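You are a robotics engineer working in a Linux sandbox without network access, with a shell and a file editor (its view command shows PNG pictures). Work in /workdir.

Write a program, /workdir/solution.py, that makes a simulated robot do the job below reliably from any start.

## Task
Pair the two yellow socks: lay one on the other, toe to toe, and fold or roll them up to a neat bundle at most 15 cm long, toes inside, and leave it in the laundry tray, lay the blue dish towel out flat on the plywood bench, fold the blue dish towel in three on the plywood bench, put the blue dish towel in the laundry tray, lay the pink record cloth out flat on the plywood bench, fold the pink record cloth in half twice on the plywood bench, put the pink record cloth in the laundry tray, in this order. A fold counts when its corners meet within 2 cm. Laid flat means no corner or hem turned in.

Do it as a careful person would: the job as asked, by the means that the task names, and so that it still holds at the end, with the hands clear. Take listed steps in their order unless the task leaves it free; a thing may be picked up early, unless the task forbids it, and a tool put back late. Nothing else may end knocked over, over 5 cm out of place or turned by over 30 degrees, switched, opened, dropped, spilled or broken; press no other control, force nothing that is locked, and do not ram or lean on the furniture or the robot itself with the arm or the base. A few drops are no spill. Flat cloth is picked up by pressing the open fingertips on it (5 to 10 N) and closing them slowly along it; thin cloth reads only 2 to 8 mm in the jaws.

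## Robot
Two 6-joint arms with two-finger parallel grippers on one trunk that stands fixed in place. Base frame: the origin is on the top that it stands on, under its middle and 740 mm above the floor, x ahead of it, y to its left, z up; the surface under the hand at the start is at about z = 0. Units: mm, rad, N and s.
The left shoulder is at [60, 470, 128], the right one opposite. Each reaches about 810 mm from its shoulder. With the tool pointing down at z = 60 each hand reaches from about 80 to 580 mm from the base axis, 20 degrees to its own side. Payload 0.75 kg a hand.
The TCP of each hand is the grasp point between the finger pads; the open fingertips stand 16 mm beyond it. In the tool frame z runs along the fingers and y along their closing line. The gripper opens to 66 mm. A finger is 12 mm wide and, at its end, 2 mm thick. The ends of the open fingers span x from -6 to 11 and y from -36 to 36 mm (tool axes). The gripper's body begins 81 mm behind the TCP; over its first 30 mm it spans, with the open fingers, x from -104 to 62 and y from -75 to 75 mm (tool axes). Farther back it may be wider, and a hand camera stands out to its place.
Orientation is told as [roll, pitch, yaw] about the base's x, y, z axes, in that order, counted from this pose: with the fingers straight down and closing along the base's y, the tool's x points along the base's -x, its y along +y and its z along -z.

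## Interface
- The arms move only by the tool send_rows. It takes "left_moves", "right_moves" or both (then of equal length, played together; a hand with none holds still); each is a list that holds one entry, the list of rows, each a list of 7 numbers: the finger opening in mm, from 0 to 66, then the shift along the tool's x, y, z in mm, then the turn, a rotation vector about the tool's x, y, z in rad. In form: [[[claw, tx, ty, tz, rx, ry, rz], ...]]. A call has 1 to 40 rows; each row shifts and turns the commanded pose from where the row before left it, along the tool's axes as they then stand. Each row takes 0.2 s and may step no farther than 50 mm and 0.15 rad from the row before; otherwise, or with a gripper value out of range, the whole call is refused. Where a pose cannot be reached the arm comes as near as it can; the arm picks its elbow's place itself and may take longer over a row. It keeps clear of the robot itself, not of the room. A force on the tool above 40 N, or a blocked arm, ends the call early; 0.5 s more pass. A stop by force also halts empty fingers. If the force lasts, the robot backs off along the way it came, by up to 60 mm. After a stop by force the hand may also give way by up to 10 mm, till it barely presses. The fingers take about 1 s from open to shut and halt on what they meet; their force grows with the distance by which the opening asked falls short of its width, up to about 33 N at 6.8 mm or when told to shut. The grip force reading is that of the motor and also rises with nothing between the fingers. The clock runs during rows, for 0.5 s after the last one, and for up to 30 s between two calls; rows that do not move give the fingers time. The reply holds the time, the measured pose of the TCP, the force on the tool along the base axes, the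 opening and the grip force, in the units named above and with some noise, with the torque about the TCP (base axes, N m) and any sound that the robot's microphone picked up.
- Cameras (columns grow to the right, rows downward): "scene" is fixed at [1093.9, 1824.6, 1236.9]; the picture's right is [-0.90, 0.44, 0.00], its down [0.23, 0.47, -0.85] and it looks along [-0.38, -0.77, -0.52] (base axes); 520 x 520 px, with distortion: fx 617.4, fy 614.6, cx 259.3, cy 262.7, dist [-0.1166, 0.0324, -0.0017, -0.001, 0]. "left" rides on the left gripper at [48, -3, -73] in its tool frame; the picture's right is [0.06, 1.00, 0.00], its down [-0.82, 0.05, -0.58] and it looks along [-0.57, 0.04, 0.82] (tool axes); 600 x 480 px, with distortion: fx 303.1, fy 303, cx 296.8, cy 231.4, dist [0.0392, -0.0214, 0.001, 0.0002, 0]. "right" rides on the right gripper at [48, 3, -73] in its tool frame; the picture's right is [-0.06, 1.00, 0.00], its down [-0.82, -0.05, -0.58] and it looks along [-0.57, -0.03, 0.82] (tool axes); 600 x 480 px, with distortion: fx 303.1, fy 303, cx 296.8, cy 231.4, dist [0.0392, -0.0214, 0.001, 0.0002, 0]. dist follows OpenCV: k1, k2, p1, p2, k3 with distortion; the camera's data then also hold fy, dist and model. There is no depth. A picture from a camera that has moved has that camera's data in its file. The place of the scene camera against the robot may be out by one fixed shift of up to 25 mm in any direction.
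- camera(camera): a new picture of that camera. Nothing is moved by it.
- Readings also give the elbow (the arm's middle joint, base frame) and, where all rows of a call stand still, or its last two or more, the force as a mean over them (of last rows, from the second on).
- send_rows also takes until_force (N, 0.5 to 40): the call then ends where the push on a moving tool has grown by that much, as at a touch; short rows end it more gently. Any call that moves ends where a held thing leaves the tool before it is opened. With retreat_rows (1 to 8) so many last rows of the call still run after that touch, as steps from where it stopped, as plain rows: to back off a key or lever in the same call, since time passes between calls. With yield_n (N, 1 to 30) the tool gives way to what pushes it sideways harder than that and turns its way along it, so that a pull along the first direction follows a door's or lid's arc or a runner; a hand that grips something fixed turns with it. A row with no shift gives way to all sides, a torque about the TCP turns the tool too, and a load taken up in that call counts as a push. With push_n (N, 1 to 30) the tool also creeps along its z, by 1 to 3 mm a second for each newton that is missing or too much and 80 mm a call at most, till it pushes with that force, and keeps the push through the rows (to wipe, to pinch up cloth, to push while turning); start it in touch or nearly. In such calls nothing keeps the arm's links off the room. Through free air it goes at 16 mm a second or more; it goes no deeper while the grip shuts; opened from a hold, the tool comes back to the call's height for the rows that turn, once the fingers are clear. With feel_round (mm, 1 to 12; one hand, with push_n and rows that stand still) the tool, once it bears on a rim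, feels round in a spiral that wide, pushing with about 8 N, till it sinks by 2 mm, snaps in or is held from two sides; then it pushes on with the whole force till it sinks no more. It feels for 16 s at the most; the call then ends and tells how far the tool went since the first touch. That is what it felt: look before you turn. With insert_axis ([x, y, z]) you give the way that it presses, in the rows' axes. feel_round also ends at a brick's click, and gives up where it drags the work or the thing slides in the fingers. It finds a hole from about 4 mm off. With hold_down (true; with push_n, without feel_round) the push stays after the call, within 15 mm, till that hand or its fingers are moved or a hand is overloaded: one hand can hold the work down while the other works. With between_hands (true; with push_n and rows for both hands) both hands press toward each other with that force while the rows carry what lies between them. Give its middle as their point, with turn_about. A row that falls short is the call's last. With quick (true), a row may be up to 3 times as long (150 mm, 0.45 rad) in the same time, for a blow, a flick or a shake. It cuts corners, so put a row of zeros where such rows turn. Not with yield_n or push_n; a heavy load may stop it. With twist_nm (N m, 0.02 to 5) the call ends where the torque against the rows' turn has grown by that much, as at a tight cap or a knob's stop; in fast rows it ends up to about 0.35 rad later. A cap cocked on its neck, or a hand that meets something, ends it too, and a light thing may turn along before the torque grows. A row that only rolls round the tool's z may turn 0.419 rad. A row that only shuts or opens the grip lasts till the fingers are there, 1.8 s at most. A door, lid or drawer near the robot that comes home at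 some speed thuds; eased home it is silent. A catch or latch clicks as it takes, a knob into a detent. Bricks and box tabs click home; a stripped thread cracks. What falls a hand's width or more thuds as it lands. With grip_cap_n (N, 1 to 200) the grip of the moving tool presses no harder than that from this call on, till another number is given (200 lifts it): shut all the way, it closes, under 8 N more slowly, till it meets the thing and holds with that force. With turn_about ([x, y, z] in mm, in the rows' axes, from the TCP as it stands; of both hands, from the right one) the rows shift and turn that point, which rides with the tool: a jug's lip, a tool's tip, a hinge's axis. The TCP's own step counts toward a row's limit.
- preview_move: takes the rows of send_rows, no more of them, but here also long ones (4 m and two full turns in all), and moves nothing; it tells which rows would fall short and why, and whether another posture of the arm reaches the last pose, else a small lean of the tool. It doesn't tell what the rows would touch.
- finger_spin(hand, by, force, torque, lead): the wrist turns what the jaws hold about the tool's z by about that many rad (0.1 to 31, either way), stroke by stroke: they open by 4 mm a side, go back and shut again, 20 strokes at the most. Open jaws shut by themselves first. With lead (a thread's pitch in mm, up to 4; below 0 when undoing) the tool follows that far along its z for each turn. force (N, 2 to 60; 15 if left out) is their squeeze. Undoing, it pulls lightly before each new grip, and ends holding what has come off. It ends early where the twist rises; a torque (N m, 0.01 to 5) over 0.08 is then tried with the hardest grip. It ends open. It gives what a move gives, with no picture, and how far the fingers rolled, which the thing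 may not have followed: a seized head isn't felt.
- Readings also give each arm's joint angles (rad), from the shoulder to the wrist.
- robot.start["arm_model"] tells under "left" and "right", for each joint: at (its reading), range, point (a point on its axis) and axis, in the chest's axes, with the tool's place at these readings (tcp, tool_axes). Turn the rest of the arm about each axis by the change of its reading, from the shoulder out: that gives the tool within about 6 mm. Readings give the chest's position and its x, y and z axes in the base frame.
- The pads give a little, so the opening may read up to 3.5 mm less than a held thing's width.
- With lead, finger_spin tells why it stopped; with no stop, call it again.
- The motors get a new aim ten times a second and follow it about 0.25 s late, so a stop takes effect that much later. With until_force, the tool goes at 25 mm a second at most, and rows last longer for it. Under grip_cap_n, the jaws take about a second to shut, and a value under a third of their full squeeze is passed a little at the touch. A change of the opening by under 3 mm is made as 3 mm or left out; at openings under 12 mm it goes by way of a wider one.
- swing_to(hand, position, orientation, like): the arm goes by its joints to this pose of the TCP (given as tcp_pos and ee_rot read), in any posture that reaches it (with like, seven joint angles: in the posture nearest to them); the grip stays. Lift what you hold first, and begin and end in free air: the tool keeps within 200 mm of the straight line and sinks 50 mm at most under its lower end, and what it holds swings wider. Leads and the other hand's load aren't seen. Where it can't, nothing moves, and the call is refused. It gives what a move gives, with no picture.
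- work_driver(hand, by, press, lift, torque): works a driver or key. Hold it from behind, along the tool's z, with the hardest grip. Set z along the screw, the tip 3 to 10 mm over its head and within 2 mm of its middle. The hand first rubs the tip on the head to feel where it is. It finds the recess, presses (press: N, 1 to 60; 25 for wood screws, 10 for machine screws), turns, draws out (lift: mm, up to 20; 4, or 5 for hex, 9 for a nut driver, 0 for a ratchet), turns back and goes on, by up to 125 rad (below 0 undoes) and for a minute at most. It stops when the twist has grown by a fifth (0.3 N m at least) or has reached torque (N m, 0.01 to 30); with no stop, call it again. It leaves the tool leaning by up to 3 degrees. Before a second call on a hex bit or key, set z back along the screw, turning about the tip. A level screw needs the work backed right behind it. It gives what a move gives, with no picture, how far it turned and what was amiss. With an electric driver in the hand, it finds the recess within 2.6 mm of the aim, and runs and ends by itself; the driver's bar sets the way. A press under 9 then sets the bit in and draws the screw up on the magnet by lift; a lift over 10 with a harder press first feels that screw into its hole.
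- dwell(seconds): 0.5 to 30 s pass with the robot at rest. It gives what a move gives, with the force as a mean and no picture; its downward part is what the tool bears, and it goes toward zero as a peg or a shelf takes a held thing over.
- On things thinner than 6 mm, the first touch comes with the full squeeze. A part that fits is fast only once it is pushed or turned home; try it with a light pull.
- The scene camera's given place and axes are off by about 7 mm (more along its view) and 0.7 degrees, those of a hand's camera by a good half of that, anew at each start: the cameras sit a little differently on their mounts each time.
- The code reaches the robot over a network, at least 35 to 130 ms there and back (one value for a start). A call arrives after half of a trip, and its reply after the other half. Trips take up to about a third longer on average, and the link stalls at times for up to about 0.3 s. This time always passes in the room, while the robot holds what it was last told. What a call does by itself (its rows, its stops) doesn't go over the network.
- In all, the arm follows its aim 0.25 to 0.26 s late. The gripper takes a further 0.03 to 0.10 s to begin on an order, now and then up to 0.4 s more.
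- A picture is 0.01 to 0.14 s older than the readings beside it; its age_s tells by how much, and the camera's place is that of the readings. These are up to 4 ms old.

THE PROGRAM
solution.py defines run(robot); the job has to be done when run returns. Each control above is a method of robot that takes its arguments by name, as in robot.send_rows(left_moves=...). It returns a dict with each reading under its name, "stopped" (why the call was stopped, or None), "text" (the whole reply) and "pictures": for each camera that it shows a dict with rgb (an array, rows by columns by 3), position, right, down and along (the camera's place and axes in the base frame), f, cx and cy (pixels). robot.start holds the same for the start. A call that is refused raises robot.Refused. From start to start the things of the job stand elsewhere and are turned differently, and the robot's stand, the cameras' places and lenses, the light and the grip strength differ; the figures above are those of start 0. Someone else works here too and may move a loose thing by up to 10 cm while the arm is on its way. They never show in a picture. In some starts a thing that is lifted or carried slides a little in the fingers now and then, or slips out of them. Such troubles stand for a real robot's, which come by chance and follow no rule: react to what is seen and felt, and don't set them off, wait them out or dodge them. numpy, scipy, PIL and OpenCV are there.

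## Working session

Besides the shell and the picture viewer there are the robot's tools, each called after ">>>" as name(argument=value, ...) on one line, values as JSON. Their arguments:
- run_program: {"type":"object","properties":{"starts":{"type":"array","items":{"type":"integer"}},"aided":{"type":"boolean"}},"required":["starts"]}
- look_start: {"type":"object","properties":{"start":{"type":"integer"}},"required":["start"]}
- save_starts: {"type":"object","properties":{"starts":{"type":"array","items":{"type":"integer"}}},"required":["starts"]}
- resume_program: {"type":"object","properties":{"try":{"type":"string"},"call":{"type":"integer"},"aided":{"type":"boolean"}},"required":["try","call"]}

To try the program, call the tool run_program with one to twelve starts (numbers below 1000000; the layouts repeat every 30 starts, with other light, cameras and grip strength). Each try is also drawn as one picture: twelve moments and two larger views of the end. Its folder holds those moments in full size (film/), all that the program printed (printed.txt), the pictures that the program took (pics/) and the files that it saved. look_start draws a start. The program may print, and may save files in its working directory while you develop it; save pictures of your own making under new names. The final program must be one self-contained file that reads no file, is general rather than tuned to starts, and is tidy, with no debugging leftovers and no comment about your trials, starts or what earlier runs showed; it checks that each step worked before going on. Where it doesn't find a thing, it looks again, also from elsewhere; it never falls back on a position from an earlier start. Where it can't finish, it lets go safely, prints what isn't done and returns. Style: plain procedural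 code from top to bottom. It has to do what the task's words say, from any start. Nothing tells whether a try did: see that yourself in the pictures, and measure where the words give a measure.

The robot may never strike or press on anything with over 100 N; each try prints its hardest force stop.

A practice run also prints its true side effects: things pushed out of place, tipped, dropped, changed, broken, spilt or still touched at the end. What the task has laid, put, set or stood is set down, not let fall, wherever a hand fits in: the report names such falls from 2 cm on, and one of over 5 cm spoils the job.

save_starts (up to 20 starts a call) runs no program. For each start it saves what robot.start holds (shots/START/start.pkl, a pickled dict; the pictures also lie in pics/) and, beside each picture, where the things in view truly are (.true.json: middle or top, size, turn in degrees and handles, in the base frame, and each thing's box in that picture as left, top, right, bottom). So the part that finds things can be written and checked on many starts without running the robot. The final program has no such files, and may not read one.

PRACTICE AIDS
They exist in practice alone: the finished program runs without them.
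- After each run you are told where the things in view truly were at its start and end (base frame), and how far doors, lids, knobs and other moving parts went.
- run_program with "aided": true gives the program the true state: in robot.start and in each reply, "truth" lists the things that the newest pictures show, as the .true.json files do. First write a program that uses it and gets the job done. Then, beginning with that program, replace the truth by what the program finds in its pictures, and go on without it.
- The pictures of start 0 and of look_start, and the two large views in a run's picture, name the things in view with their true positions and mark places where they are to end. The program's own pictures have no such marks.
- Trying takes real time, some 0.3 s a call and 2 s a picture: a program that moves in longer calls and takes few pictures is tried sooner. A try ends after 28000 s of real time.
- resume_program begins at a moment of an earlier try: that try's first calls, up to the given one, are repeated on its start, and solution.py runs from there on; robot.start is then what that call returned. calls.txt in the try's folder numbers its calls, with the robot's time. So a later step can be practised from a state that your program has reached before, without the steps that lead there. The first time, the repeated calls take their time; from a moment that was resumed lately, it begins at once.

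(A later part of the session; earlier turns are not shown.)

```bash
cd /workdir; cat dev/z_dev.py dev/x_common.py dev/x4.py dev/dry.py dev/off.py dev/build.py dev/mont.py; tail -20 /tmp/dry/log.txt
```

```text
import time, pickle
np.set_printoptions(precision=2, suppress=True, linewidth=200)
D = dict(n=0, t=time.time(), f=open('log.txt', 'w'), pics=[], truth={})
def log(*a):
    print(*a, file=D['f'], flush=True)
KNOWN=('time_s','left_','right_','chest','left joints','right joints')
def trace_move(hands, sent, n):
    r = S['last']; D['n'] += 1
    log(f"[{D['n']}] rows={n} t={r['time_s']} real={time.time()-D['t']:.0f} {r['stopped'] or ''}", *[l for l in r['text'].split('\n') if not l.startswith(KNOWN)],
        *[f"| {h[0]} {where(h)[:3].round(0)} {where(h)[3:]} lag{(read_pose(h)[0]-sent[h][0]).round(0)} Fz={r[h+'_contact_force'][2]} op={r[h+'_opening']}/{r[h+'_gripper_force']}" for h in hands])
    keep_truth(r)
def keep_truth(r):
    for t in r.get('truth') or []:
        D['truth'].setdefault(t['name'], [])
    seen = {}
    for t in r.get('truth') or []: seen.setdefault(t['name'], []).append(t)
    D['truth'].update(seen)
def trace_snap(hand, r):
    D['n'] += 1; keep_truth(r); log(f"[{D['n']}] cam {hand}")
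def truth(name, k=0):
    return [v for n, v in D['truth'].items() if name in n][0][k]
def tlog(name):
    for n, v in D['truth'].items():
        if name in n:
            for t in v: log('    TRUE', n, 'c', t['centre'], 'own', t['own_corners'], 'open', t['lies_open'], 'top', t['top_z'])
def keep(tag, pics):
    D['pics'].append(1)
    with open(f"v{len(D['pics']):03d}_{tag}.pkl", 'wb') as f:
        pickle.dump(dict(pics=[dict(p, rgb=cv2.imencode('.png', p['rgb'])[1]) for p in pics], truth=dict(D['truth']), n=D['n'],
                     S={k: v for k, v in S.items() if k not in ('robot', 'last', 'free')}), f)

import traceback
TUNE = dict(force=7, close={}, tight=0)
def run(robot):
    try: main(robot)
    except Exception: log(traceback.format_exc()); print('crashed, see log')
def setup(robot):
    begin(robot); keep_truth(robot.start)
    return REF[round(float(robot.start['pictures']['scene']['position'][0]), 1)], survey()
def corners(name): return np.array(truth(name)['own_corners'])
def xy(t): return vec(*t[:2])
def state(h): return f"{S['last'][h+'_opening']}/{S['last'][h+'_gripper_force']}"
def tighten(hands):
    TUNE['tight'] = k = (TUNE['tight'] + 1) % 4
    if k == 0: move({'grip': {h: 0 for h in hands}, 'rows': 2})
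    if k == 1: move({'grip': {h: 0 for h in hands}}, grip_cap_n=200)
    if k == 2: move({'grip': {h: max(3.2, S['last'][h + '_opening']) for h in hands}}, {'grip': {h: 0 for h in hands}})
    if k == 3: move({'grip': {h: 0 for h in hands}}, grip_cap_n=28)
def note(tag, name):
    log('RES', tag, 'view', len(D['pics']), *[f"{np.array(t['own_corners']).astype(int).tolist()} open {t['lies_open']} top {t['top_z']}" for n, v in D['truth'].items() if name in n for t in v])
def dump(h, p, goal, z=50):
    travel({h: stance(h, p, bearing(h, p), 110)}); pinch({h: stance(h, p, bearing(h, p))}, 60, 40)
    carry({h: pose(p, 260, S['aim'][h][3]), 'speed': 400}, {h: pose(goal, 300, 0), 'speed': 400}, {h: pose(goal, z, 0), 'speed': 300}); let_go([h], opening=60)

Y0 = 10
def nearest(shapes, p): return min(shapes, key=lambda s: np.linalg.norm(s['line'] - p, axis=1).min())
def tip_of(shape, away):
    line = shape['line']; tip = line[np.argmax(np.where(shape['seen'], np.linalg.norm(line - away, axis=1), 0))]
    body = GRID[shape['mask']]; body = body[np.linalg.norm(body - tip, axis=1) < 50]
    return tip, unit(body.mean(0) - tip)
def take_tip(h, colour, tip, d, V, hem=0):
    op, depth, side = V
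    for n in range(3):
        pics = look({h: stance(h, tip + 10 * d, angle_of(d) + 1.57, 170)})
        sh = nearest(patches(pics, colour), tip); sh['seen'] &= np.linalg.norm(sh['line'] - tip, axis=1) < 50
        tip, d = tip_of(sh, tip + 200 * d); p, dd = tip, d
        cs = [c for c in corners_of(sh) if norm(c['at'] - tip) < 15]
        log('RES tip', tip.round(0), [(round(c['flaw'], 1), round(c['angle'], 2)) for c in cs]); note('tip', colour)
        if hem and cs:
            e = cs[0]['hems'][0]; p, dd = cs[0]['at'] + hem * e, across(e)
        if pinch({h: stance(h, p + (depth + 5 + 8 * n - op / 2) * dd, angle_of(dd) + 1.57)}, op): return True
        let_go([h])
    raise GiveUp('tip')
def hem_pose(h, at, e, n, V):
    op, depth, side = V
    return stance(h, at + side * e + (depth - op / 2) * n, angle_of(e), lean=0.15)
def take_corners(colour, want, V):
    """want: hand -> (place, along the hem, inward)"""
    pics = look({h: raised(hem_pose(h, *w, V), 170) for h, w in want.items()}); T = {}
    for pic in pics:
        h = pic['hand']; at, e, n = want[h]
        cs = [c for s in patches([pic], colour) for c in corners_of(s) if norm(c['at'] - at) < 40]
        if cs:
            c = min(cs, key=lambda c: norm(c['at'] - at)); e2 = max(c['hems'], key=lambda v: v @ e)
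            log('    refine', h, (c['at'] - at).round(0), round(c['flaw'], 1)); at = c['at']
            if e2 @ e > 0.9: e = e2; n = across(e) * np.sign(across(e) @ n)
        T[h] = hem_pose(h, at, e, n, V)
    return pinch(T, V[0])
def both(x, half, z, lean=0.2, tilt=0): return {h: pose((x, Y0 + SIDE[h] * half), z, -SIDE[h] * np.pi / 2, (tilt, -SIDE[h] * lean)) for h in HANDS}
def lay(direction, W, L, V, wipe):
    stub = V[1]; a, b = (150, 170 + L - stub) if direction > 0 else (185 + L, 165 + stub)
    carry({**both(np.clip(np.mean([S['aim'][h][0] for h in HANDS]), 260, 450), W / 2 - 50, L - 60), 'speed': 300})
    gap = tauten(W + 10); log('RES gap', gap); w = gap / 2 + 3
    carry(both(a, w, L + 5), {'rows': 2}); S['robot'].camera(camera='scene'); note('held', 'blue' if L > 350 else 'pink')
    n = L - stub
    carry(both(a + direction * 0.25 * n, w, 0.93 * n), both(a + direction * 0.6 * n, w, 0.62 * n), both(b - direction * 35, w, 55), both(b - direction * 10, w, 25))
    set_down(both(b, w, 0)); log('RES put', [where(h)[:3].round(0) for h in HANDS])
    let_go(HANDS, {h: vec(direction * wipe, 0) for h in HANDS} if wipe else None)
def end_corners(shape, direction):
    line = shape['line']; P = {h: line[np.argmax(direction * line[:, 0] + SIDE[h] * line[:, 1])] for h in HANDS}
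    e = unit(P['right'] - P['left']); n = -across(e) * direction
    return {h: (P[h], SIDE[h] * e, n) for h in HANDS}
def fold(colour, direction, share, V, wipe, tilt):
    sh = patches(overview(), colour)[0]; note('before fold', colour)
    want, far = end_corners(sh, -direction), end_corners(sh, direction)
    if not take_corners(colour, want, V): log('RES fold pinch failed'); let_go(HANDS); return
    A = {h: S['aim'][h] for h in HANDS}; goal = {h: want[h][0] + share * (far[h][0] - want[h][0]) for h in HANDS}
    B = {h: pose(goal[h] + V[2] * want[h][1] - (V[1] - 8) * want[h][2], 25, A[h][3], A[h][4:] - tilt * want[h][2]) for h in HANDS}
    F = norm(B['left'][:2] - A['left'][:2]) / 2
    carry(*[{**{h: raised(A[h] + (B[h] - A[h]) * (1 - np.cos(a)) / 2, 25 + 0.6 * F * np.sin(a)) for h in HANDS}, 'speed': 180} for a in np.linspace(0, np.pi, 7)[1:]])
    set_down(B, 12); log('RES fold goal', [goal[h].round(0) for h in HANDS], 'hand', [where(h)[:3].round(0) for h in HANDS], V, wipe, tilt)
    let_go(HANDS, {h: wipe * want[h][2] for h in HANDS} if wipe else None)
    overview(); note('folded', colour)
def cloth(colour, k, pics):
    blue = colour == 'blue'; W, L = (270, 390) if blue else (290, 290); diag = np.hypot(W, L); V = VS[k % len(VS)]
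    for t in list(D['truth']['yellow sock']): 
        p = xy(t['neck'] if t['lies_open'] > 0.9 else t['centre']); dump('left', p, (440, 450))
    if blue:
        sh = patches(pics, 'pink')[0]; p = sh['centre'] - vec(0, 30); shift = sh['line'][:, 1].max() + 310
        travel({'right': stance('right', p, 0, 110)}); pinch({'right': stance('right', p, 0)}, 60, 50)
        carry({'right': pose(p - vec(max(p[0] - 320, 0), shift), 25, 0)}); let_go(['right'], opening=60)
    sh = patches(pics, colour)[0]; tip, d = tip_of(sh, sh['centre'] - vec(0, 60))
    a = vec(170, 130) if blue else vec(200, 130); b = vec(560, -310) if blue else vec(420, -350); n = diag - 30
    for it in range(4):
        take_tip('right', colour, tip, d, (56, 38, 0)); travel({'left': rest('left')})
        yaw = angle_of(b - a) + np.pi / 2; P = lambda s, z: {'right': pose(a + s * unit(b - a), z, yaw)}
        ok = carry({'right': pose(S['aim']['right'][:2] * 0.5 + vec(170, -40), n - 40, yaw), 'speed': 300}, {**P(0, n + 25), 'speed': 300}, {'rows': 2}, P(0.3 * n, 0.93 * n), P(0.8 * n, 0.58 * n), P(norm(b - a), 30))
        sh = patches(overview(['left'], (330, 40)), colour)[0]; tip, d = tip_of(sh, b); length = norm(tip - where('right')[:2])
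        note(f'trail {ok} length {length:.0f} tip {tip.round(0)} hand {where("right")[:2].round(0)}', colour)
        if ok and length > diag - 85: break
        let_go(['right'])
    take_tip('left', colour, tip, d, (56, 38, 0), 0 if blue else 65)
    carry(both(280, length / 2 - 70, 270, 0.6)); gap = tauten(diag + 20); w = gap / 2 + 2; log('RES diagonal', gap)
    h0 = 235 if blue else 220
    carry(both(150, w, h0, 0.6), {'rows': 2}); S['robot'].camera(camera='scene'); note('diag held', colour)
    carry(both(220, w, 0.9 * h0, 0.6), both(350, w, 0.5 * h0, 0.5), both(470, w, 25, 0.4)); let_go(['left'])
    sh = patches(overview(['left'], (330, 0)), colour)[0]; A = where('right')[:2]; note('diag laid', colour)
    cs = corners_of(sh); log('RES cands', [(c['at'].round(0), round(norm(c['at'] - A)), round(c['flaw'], 1)) for c in cs], A.round(0))
    c = min(cs, key=lambda c: abs(norm(c['at'] - A) - W + 25) / 25 + c['flaw'] + (c['at'][0] - 250) / 80)
    e = max(c['hems'], key=lambda v: v @ (A - c['at'])); nn = across(e) * np.sign(across(e) @ c['inward'])
    for it in range(3):
        if take_corners(colour, {'left': (c['at'], e, nn)}, V if it == 0 else (60, 45, 18)): break
        let_go(['left'])
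    lay(-1, W, L, V, 35)
    direction = 1
    for it in range(3):
        sh = patches(overview(), colour)[0]; note(f'laid area {sh["area"]}', colour)
        if it and truth(colour)['lies_open'] > 0.96 and it > 1: break
        V = VS[(k + it + 1) % len(VS)]
        if take_corners(colour, end_corners(sh, direction), V): lay(direction, W, L, V, 35 * ((k + it) % 2)); direction = -direction
        else: set_down({h: S['aim'][h] for h in HANDS}); let_go(HANDS)
    fold(colour, -1, 2 / 3 if blue else 1, VS[k % len(VS)], 35 * (k % 2), 0.4 * (k // 2 % 2))
    if blue: fold(colour, 1, 1, VS[(k + 1) % len(VS)], 35 * (1 - k % 2), 0.4 * (k // 2 % 2))
def socks(k, pics):
    op, depth, _ = VS[k % len(VS)]
    def sock(i): return sorted(D['truth']['yellow sock'], key=lambda t: -t['centre'][0])[i]
    def ends(t): C = np.array(t['own_corners'])[:, :2]; return np.array([C[0], C[2:].mean(0)]), C[1], xy(t['neck'])
    def end_pose(h, p, neck, toe): d = unit(neck - p); return stance(h, p + (depth + 10 * toe - op / 2) * d, angle_of(d) + 1.57)
    def transfer(t, E2, z):
        E, heel, neck = ends(t); ids = dict(zip(HANDS, np.argsort(-E[:, 1]))); T = {h: end_pose(h, E[i], neck, i == 0) for h, i in ids.items()}
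        travel({h: raised(T[h], 110) for h in HANDS})
        if not pinch(T, op): log('RES transfer pinch failed')
        turn = angle_of(E2[1] - E2[0]) - angle_of(E[1] - E[0]); R = rot_z(turn)[:2, :2]; side = R @ unit(heel - E.mean(0))
        F = {h: stance(h, E2.mean(0) + R @ (T[h][:2] - E.mean(0)), T[h][3] + turn) for h in HANDS}
        off = lambda s, z: {h: raised(F[h], z) + np.r_[s * side, 0, 0, 0, 0] for h in HANDS}
        carry({h: raised(T[h], 140) for h in HANDS}, off(50, 135), off(30, 70), off(3, 25)); set_down(F, z)
        let_go(HANDS, {h: 35 * R @ unit(E[ids[h]] - neck) for h in HANDS} if k % 2 else None); overview(); note('transfer', 'sock')
    E, heel, neck = ends(sock(0))
    if E[:, 0].mean() < 480: transfer(sock(0), E + vec(500 - E[:, 0].mean(), 0), 8)
    E, heel, neck = ends(sock(0)); hand_ = np.sign(cross(E[1] - E[0], heel - E[0])); toe_side = np.sign(E[0, 1] - E[1, 1])
    for it in range(4):
        E2, heel2, neck2 = ends(sock(1)); chir = np.sign(cross(E2[1] - E2[0], heel2 - E2[0]))
        if it > 1 and sock(1)['lies_open'] > 0.85 and chir == hand_ and np.sign(E2[0, 1] - E2[1, 1]) == toe_side: break
        i = (1, 0, 1, 0)[it] if k < 2 else (0, 1, 0, 1)[it]; s = toe_side * (1 if i == 0 else -1); h = 'left' if it == 0 else HANDS[int(s < 0)]
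        T = end_pose(h, E2[i], neck2, i == 0); travel({h: raised(T, 120)})
        if not pinch({h: T}, op + 6, 30 if it == 0 else 0): let_go([h]); overview(); continue
        yaw = T[3] + angle_of((0, -s)) - angle_of(neck2 - E2[i]) + np.pi * (it > 0 and chir != hand_)
        a, b = vec(270, 30 - s * 190), vec(270, 30 + s * 160); mid = bearing(h, (270, 30)); yaw = mid + wrap(yaw - mid); n = 345
        P = lambda t, z: {h: pose(a + t * unit(b - a), z, yaw)}
        try:
            carry({h: pose((270, 30), 330, T[3]), 'speed': 300}, {h: pose((270, 30), 400, yaw)}, P(-20, n + 30), {'rows': 2}); S['robot'].camera(camera='scene'); note(f'hung by {i} {h} yaw {yaw:.2f}', 'sock')
            carry(P(0.25 * n, 0.95 * n), P(0.65 * n, 0.62 * n), P(335, 55), P(350, 25)); set_down(P(358, 0))
        except GiveUp as e: log('RES', e); carry({h: pose((270, 30), 30, T[3])})
        let_go([h], {h: vec(0, 35 * s)} if k % 2 else None); overview(); note('trailed', 'sock')
    transfer(sock(0), ends(sock(1))[0], 14)
    E, heel, neck = ends(sock(1)); h = 'left'; d = unit(neck - E[0]); leg = unit(E[1] - neck)
    toe = np.mean([ends(sock(i))[0][0] for i in (0, 1)], 0)
    T = end_pose(h, toe, neck, 1); travel({h: raised(T, 120)}); pinch({h: T}, op + 6, 10); A = S['aim'][h]
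    goal = E[1] - (depth + 10 + 15) * leg; B = stance(h, goal, angle_of(leg) + 1.57, 30); B[3] = A[3] + wrap(2 * (B[3] - A[3])) / 2
    carry(*[{h: raised(A + (B - A) * (1 - np.cos(a)) / 2, 30 + 100 * np.sin(a)), 'speed': 180} for a in np.linspace(0, np.pi, 7)[1:]])
    set_down({h: B}, 22); let_go([h], {h: 35 * leg} if k % 2 else None, 34); overview(); note('foot folded', 'sock')
    T = stance(h, E[1] - (52 - 33) * leg, angle_of(leg) + 1.57); travel({h: raised(T, 120)}); pinch({h: T}, 66, 20)
    yaw = T[3] + angle_of((0, -1)) - angle_of(-leg); tray = xy(truth('laundry')['centre']); mid = bearing(h, tray); flip = abs(wrap(yaw - mid)) > 1.6; s = -1 if flip else 1; yaw = mid + wrap(yaw + np.pi * flip - mid)
    P = lambda t, z: {h: pose(tray + vec(-60, s * t), z, yaw)}
    carry({h: raised(T, 270)}, P(-70, 250), P(-65, 190), {'rows': 2}); S['robot'].camera(camera='scene'); note('hung', 'sock')
    carry(P(-30, 170), P(35, 120), P(40, 95), P(0, 70), P(-40, 40)); let_go([h], None, 50)
    look({h: pose(tray + vec(-60, 0), 220, 0)}); note('bundle', 'sock')
VS = [(50, 35, 14), (42, 30, 14), (60, 42, 16), (50, 27, 12)]
def main(robot):
    s, pics = setup(robot); k = s // 3 % 4; TUNE['tight'] = k
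    if k == 3: TUNE['close'] = dict(grip_cap_n=30)
    if s % 3 == 0: cloth('blue', k, pics)
    if s % 3 == 1: cloth('pink', k, pics)
    if s % 3 == 2: socks(k, pics)
"""dry run against a kinematic stand-in with a still, painted bench, to catch crashes"""
import sys,pickle,json,os,numpy as np,runpy,cv2
from scipy.spatial.transform import Rotation as Rot
s=sys.argv[1]; st=pickle.load(open(f'/workdir/shots/{s}/start.pkl','rb'))
st['truth']=json.load(open(f'/workdir/shots/{s}/pics/000_scene.true.json'))['things']
os.makedirs('/tmp/dry',exist_ok=True); os.chdir('/tmp/dry')
g=runpy.run_path('/workdir/solution.py'); G=g['run'].__globals__
R0=np.diag([-1.,1,-1])
bench=np.zeros((900,1400,3),np.uint8); bench[:]=(190,160,115)
def paint(pts,c): cv2.fillPoly(bench,[np.int32([(y+700,x) for x,y in pts])],c)
paint([(280,280),(610,280),(610,600),(280,600)],(225,225,225))
for a in sys.argv[2:]:
    if a=='blue': paint([(170,-130),(560,-130),(560,140),(170,140)],(60,100,160)); paint([(250,-200),(330,-200),(330,-380),(250,-380)],(175,95,115))
    if a=='pink': paint([(170,-130),(460,-130),(460,160),(170,160)],(175,95,115))
def frames(r,h): return np.array(r[h+'_tcp_pos'],float),Rot.from_euler('xyz',r[h+'_ee_rot']).as_matrix()@R0
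class Robot:
    Refused=RuntimeError
    def __init__(s): s.start=st; s.r=dict(st,text='')
    def send_rows(s,**k):
        r=dict(s.r)
        for h in ('left','right'):
            for row in k.get(h+'_moves',[[]])[0]:
                m=3 if k.get('quick') else 1
                assert np.linalg.norm(row[1:4])<=50*m and np.linalg.norm(row[4:])<=0.15*m and 0<=row[0]<=66,row
                p,R=frames(r,h); p=p+R@row[1:4]; R=R@Rot.from_rotvec(row[4:]).as_matrix()
                r[h+'_tcp_pos']=p; r[h+'_ee_rot']=Rot.from_matrix(R@R0).as_euler('xyz'); q=G['inverse'](h,p,R); q[[0,3,5]]*=-G['SIDE'][h]
                r[h+'_joint angles']=np.insert(q,2,0); r[h+'_opening']=max(row[0],2); r[h+'_contact_force']=[0,0,10]; r[h+'_gripper_force']=20*(row[0]==0)
        r['time_s']=round(r['time_s']+0.55+0.2*len(k.get('left_moves',k.get('right_moves'))[0]),1); s.r=r; return r
    def camera(s,camera):
        if camera=='scene': return st
        c=dict(st['pictures'][camera]); p0,R_0=frames(st,camera); p,R=frames(s.r,camera); M=R@R_0.T
        c['position']=p+M@(np.array(c['position'])-p0)
        for k in ('right','down','along'): c[k]=M@c[k]
        u,v=np.meshgrid(np.arange(600.),np.arange(480.)); d=((u-c['cx'])/c['f'])[...,None]*c['right']+((v-c['cy'])/c['f'])[...,None]*c['down']+c['along']
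        P=c['position']+d*(c['position'][2]/np.maximum(-d[...,2:],1e-3)); c['dist']=[0]*5
        c['rgb']=cv2.remap(bench,np.float32(P[...,1]+700),np.float32(P[...,0]),1)
        return dict(pictures={camera:c},truth=st['truth'])
def cal(p):
    f=np.full((480,600),255,np.uint8)
    for o in G['FINGER_OUTLINES']: cv2.fillPoly(f,[np.array(o)],0)
    G['S']['free']=dict(left=f,right=f)
G['calibrate']=cal; G['keep']=lambda*a:0
g['run'](Robot())
"""offline helpers: load the parts and saved pictures"""
import pickle,glob,cv2,numpy as np,os
def parts(*names):
    G={'trace_move':lambda*a:0,'trace_snap':lambda*a:0,'log':print,'show':lambda*a,**k:0}
    for n in names: exec(compile(open(f'/workdir/dev/{n}.py').read(),n,'exec'),G)
    return G
def load(G,f):
    d=pickle.load(open(f,'rb'))
    for p in d['pics']: p['rgb']=cv2.imdecode(p['rgb'],1)
    G['S'].update(d['S']); return d
def tile(ims,k,name='/workdir/pics/v.png',rgb=True):
    h=max(i.shape[0] for i in ims); w=max(i.shape[1] for i in ims); a=[]
    for i in ims:
        c=np.zeros((h,w,3),np.uint8); c[:i.shape[0],:i.shape[1]]=i if i.ndim==3 else i[...,None]; a.append(c)
    while len(a)%k: a.append(a[0]*0)
    im=np.vstack([np.hstack(a[i:i+k]) for i in range(0,len(a),k)]); cv2.imwrite(name,im[...,::-1] if rgb else im)
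def mosaic(G,pics,z=2.):
    t=0;w=0
    for p in pics:
        rgb,wt=G['warped'](p,z); t=t+rgb*wt[...,None]; w=w+wt
    return np.ascontiguousarray(np.clip(t/(w[...,None]+1e-12),0,255).astype(np.uint8))
def px(G,p,k=1): 
    q=((np.asarray(p)[...,:2]-G['ORIGIN'])/G['CELL']+0.5)*k-0.5; return np.round(q[...,::-1]).astype(np.int32)
def free(G):
    f=np.full((480,600),255,np.uint8)
    for o in G['FINGER_OUTLINES']: cv2.fillPoly(f,[np.array(o)],0)
    G['S']['free']=dict(left=f,right=f)
import sys,pickle,numpy as np,glob,os,json
parts=sys.argv[1:]
src=''.join(open(f'/workdir/dev/{p}.py').read() for p in parts)
if not os.path.exists('/workdir/dev/ref.json'):
    ref={round(float(pickle.load(open(f'/workdir/shots/{s}/start.pkl','rb'))['pictures']['scene']['position'][0]),1):s for s in range(30)}
    assert len(ref)==30; open('/workdir/dev/ref.json','w').write(repr(ref))
open('/workdir/solution.py','w').write(src+'\nREF='+open('/workdir/dev/ref.json').read()+'\n')
import sys,glob,cv2,numpy as np
d=sys.argv[1]; lo=int(sys.argv[2]) if len(sys.argv)>2 else 1; hi=int(sys.argv[3]) if len(sys.argv)>3 else 9999
sc=float(sys.argv[4]) if len(sys.argv)>4 else 0.8
fs=[f for f in sorted(glob.glob(d+'/pics/*.png')) if lo<=int(f.split('/')[-1].split('_')[0])<=hi]
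a=[]
for f in fs:
    im=cv2.imread(f); c=np.zeros((480,600,3),np.uint8); im=im[:480]; c[:,:im.shape[1]]=im
    cv2.putText(c,f.split('/')[-1][:-4],(5,470),0,0.9,(0,255,0),2); a.append(cv2.resize(c,None,fx=sc,fy=sc,interpolation=cv2.INTER_AREA))
k=min(len(a),int(1900//(600*sc)))
while len(a)%k: a.append(a[0]*0)
cv2.imwrite('pics/v.png',np.vstack([np.hstack(a[i:i+k]) for i in range(0,len(a),k)]))
[105] rows=1 t=123.2 real=1   | l [172. 247.  12.] [-1.7  0.   0. ] lag[ 0. -0.  0.] Fz=10 op=2/20
[106] rows=5 t=124.8 real=1   | l [207. 242.  82.] [-1.7  0.   0. ] lag[-0. -0.  0.] Fz=10 op=34.0/0
[107] rows=6 t=126.5 real=1   | l [370. 205. 350.] [-1.57  0.1  -0.33] lag[-0.  0.  0.] Fz=10 op=66.0/0 | r [ 370. -205.  350.] [1.57 0.1  0.33] lag[ 0.  0. -0.] Fz=10 op=66.0/0
[108] cam left
[109] cam right
RES foot folded view 0 [[343, 241, 6], [184, 96, 2], [241, -121, 3], [312, -97, 6]] open 1.0 top 10.0 [[121, 291, 8], [212, 225, 1], [234, 270, 2], [214, 210, 13]] open 0.38 top 43.0
[110] rows=4 t=127.8 real=1   | l [205. 242. 120.] [-1.7  0.   0. ] lag[-0. -0.  0.] Fz=10 op=66.0/0
[111] rows=1 t=128.5 real=1   | l [205. 242.  80.] [-1.7  0.   0. ] lag[-0. -0.  0.] Fz=10 op=66.0/0
[112] rows=1 t=129.2 real=1   | l [205. 242.  26.] [-1.7  0.   0. ] lag[ 0. -0.  0.] Fz=10 op=66.0/0
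[113] rows=4 t=130.6 real=1   | l [204. 245. -16.] [-1.7  0.   0. ] lag[ 0. -0.  0.] Fz=10 op=66.0/0
[114] rows=1 t=131.3 real=1   | l [204. 245. -16.] [-1.7  0.   0. ] lag[ 0. -0.  0.] Fz=10 op=2/20
[115] rows=3 t=132.5 real=1   | l [205. 242.  35.] [-1.7  0.   0. ] lag[ 0. -0.  0.] Fz=10 op=2/20
RES pinch 66 {'left': 'err=[-2.  3.] z=-16 F=10 2/20 dt=0.7 -> 2/20'}
[116] rows=23 t=137.7 real=1   | l [391. 358. 190.] [-0.  0.  0.] lag[-0.  0.  0.] Fz=10 op=2/20
RES hung view 0 [[343, 241, 6], [184, 96, 2], [241, -121, 3], [312, -97, 6]] open 1.0 top 10.0 [[121, 291, 8], [212, 225, 1], [234, 270, 2], [214, 210, 13]] open 0.38 top 43.0
[117] rows=8 t=139.8 real=1   | l [391. 383.  40.] [-0.  0.  0.] lag[-0.  0.  0.] Fz=10 op=2/20
[118] rows=3 t=141.0 real=1   | l [391. 383. 110.] [-0.  0.  0.] lag[-0.  0.  0.] Fz=10 op=50.0/0
[119] rows=3 t=142.2 real=1   | l [391. 423. 220.] [0. 0. 0.] lag[-0.  0.  0.] Fz=10 op=66.0/0
[120] cam left
RES bundle view 0 [[343, 241, 6], [184, 96, 2], [241, -121, 3], [312, -97, 6]] open 1.0 top 10.0 [[121, 291, 8], [212, 225, 1], [234, 270, 2], [214, 210, 13]] open 0.38 top 43.0
```

```bash
cd /workdir; python3 dev/dry.py 0 blue; tail -15 /tmp/dry/log.txt; cat shots/0/pics/000_scene.true.json | head -c 5000
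```

```text
crashed, see log
RES pinch 60 {'left': 'err=[-1.  3.] z=-10 F=10 2/20 dt=0.7 -> 2/20'}
[36] rows=13 t=30.5 real=0   | l [440. 450.  50.] [ 0. -0. -0.] lag[-0.  0. -0.] Fz=10 op=2/20
[37] rows=3 t=31.7 real=0   | l [440. 450. 120.] [ 0. -0. -0.] lag[-0.  0. -0.] Fz=10 op=60.0/0
Traceback (most recent call last):
  File "/workdir/solution.py", line 668, in run
    try: main(robot)
         ~~~~^^^^^^^
  File "/workdir/solution.py", line 835, in main
    if s % 3 == 0: cloth('blue', k, pics)
                   ~~~~~^^^^^^^^^^^^^^^^^
  File "/workdir/solution.py", line 752, in cloth
    sh = patches(pics, 'pink')[0]; p = sh['centre'] - vec(0, 30); shift = sh['line'][:, 1].max() + 310
         ~~~~~~~~~~~~~~~~~~~~~^^^
IndexError: list index out of range

{"time_s": 0.0, "things": [{"name": "wash tray", "top": [488.0, 440.0, 4.0], "size": [314.0, 344.0], "yaw": 85.0}, {"name": "yellow sock", "centre": [526.0, 7.0, 3.0], "corners": [[474.0, 195.0, 3.0], [572.0, -154.0, 1.0], [628.0, -145.0, 6.0], [548.0, 182.0, 6.0]], "top_z": 11.0, "own_corners": [[625.0, -149.0, 7.0], [449.0, -27.0, 2.0], [474.0, 195.0, 3.0], [548.0, 182.0, 6.0]], "lies_open": 1.0, "neck": [546.0, -15.0, 3.0], "box": [138, 264, 210, 308]}, {"name": "yellow sock", "centre": [224.0, 130.0, 14.0], "corners": [[173.0, 165.0, 11.0], [185.0, 77.0, 8.0], [270.0, 73.0, 3.0], [292.0, 151.0, 2.0]], "top_z": 43.0, "own_corners": [[176.0, 158.0, 8.0], [275.0, 104.0, 1.0], [292.0, 151.0, 2.0], [279.0, 89.0, 13.0]], "lies_open": 0.37, "neck": [192.0, 120.0, 22.0], "box": [248, 264, 284, 286]}, {"name": "blue dish towel", "centre": [578.0, -303.0, 24.0], "corners": [[531.0, -438.0, 14.0], [550.0, -447.0, 1.0], [622.0, -230.0, 2.0], [518.0, -180.0, 1.0]], "top_z": 71.0, "own_corners": [[550.0, -447.0, 1.0], [510.0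, -336.0, 1.0], [518.0, -180.0, 1.0], [544.0, -315.0, 45.0]], "lies_open": 0.21, "box": [117, 225, 162, 258]}, {"name": "plywood bench", "top": [310.0, 50.0, 0.0], "size": [1190.0, 790.0], "yaw": 90.0}, {"name": "pink record cloth", "centre": [371.0, -283.0, 16.0], "corners": [[325.0, -346.0, 11.0], [416.0, -369.0, 1.0], [433.0, -193.0, 1.0], [364.0, -179.0, 17.0]], "top_z": 55.0, "own_corners": [[416.0, -369.0, 1.0], [390.0, -295.0, 1.0], [405.0, -178.0, 1.0], [388.0, -298.0, 36.0]], "lies_open": 0.28, "box": [169, 221, 201, 252]}, {"name": "laundry tray", "centre": [488.0, 440.0, 18.0], "size": [320.0, 350.0, 35.0], "yaw": 85.0, "tilt": 0, "foot_top_z": [0.0, 35.0], "box": [169, 301, 307, 392]}]}
```

View /workdir/start0/pics/000_scene.png

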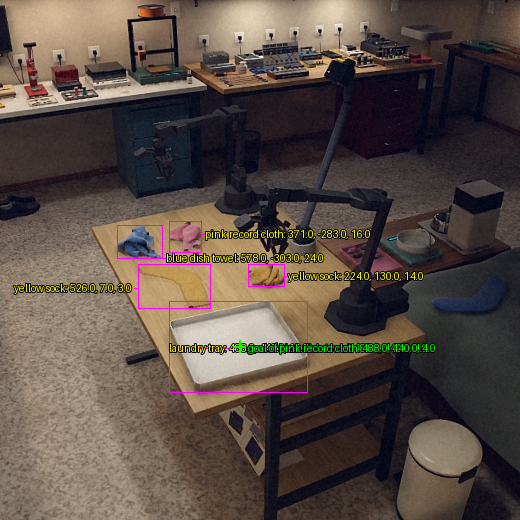

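```bash
cd /workdir; sed -i "s/^G\['calibrate'\]=cal; G\['keep'\]=lambda\*a:0/G['calibrate']=cal; G['keep']=lambda*a:0\ndef lw(p): G['S']['wood']={h:np.log(np.array([192,117])\/162) for h in ('left','right')}\nG['learn_wood']=lw/" dev/dry.py; python3 dev/build.py a_arm b_cam d_see c_hand z_dev x_common x4; for a in "0 blue" "3 blue" "1 pink" "2" "5"; do python3 dev/dry.py $a; tail -1 /tmp/dry/log.txt | cut -c1-200; grep -a 't=' /tmp/dry/log.txt | grep rows | tail -1 | cut -c1-40; done
```

```text
RES folded view 0 [[550, -447, 1], [510, -336, 1], [518, -180, 1], [544, -315, 45]] open 0.21 top 71.0
[197] rows=6 t=198.2 real=3   | l [370. 
RES folded view 0 [[550, -447, 1], [510, -336, 1], [518, -180, 1], [544, -315, 45]] open 0.21 top 71.0
[197] rows=6 t=199.8 real=3   | l [370. 
RES folded view 0 [[313, -353, 1], [290, -291, 1], [306, -155, 1], [298, -281, 20]] open 0.26 top 53.0
[169] rows=6 t=163.9 real=2   | l [370. 
RES bundle view 0 [[477, -115, 6], [652, 10, 2], [621, 232, 3], [547, 217, 6]] open 1.0 top 10.0 [[177, 242, 8], [259, 167, 1], [287, 208, 2], [260, 151, 13]] open 0.38 top 43.0
[107] rows=3 t=132.0 real=1   | l [343. 
RES bundle view 0 [[427, 178, 6], [602, 54, 2], [572, -168, 3], [498, -154, 6]] open 1.0 top 10.0 [[78, 221, 8], [160, 144, 1], [188, 186, 2], [160, 129, 13]] open 0.37 top 43.0
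[107] rows=3 t=131.3 real=1   | l [383. 
```

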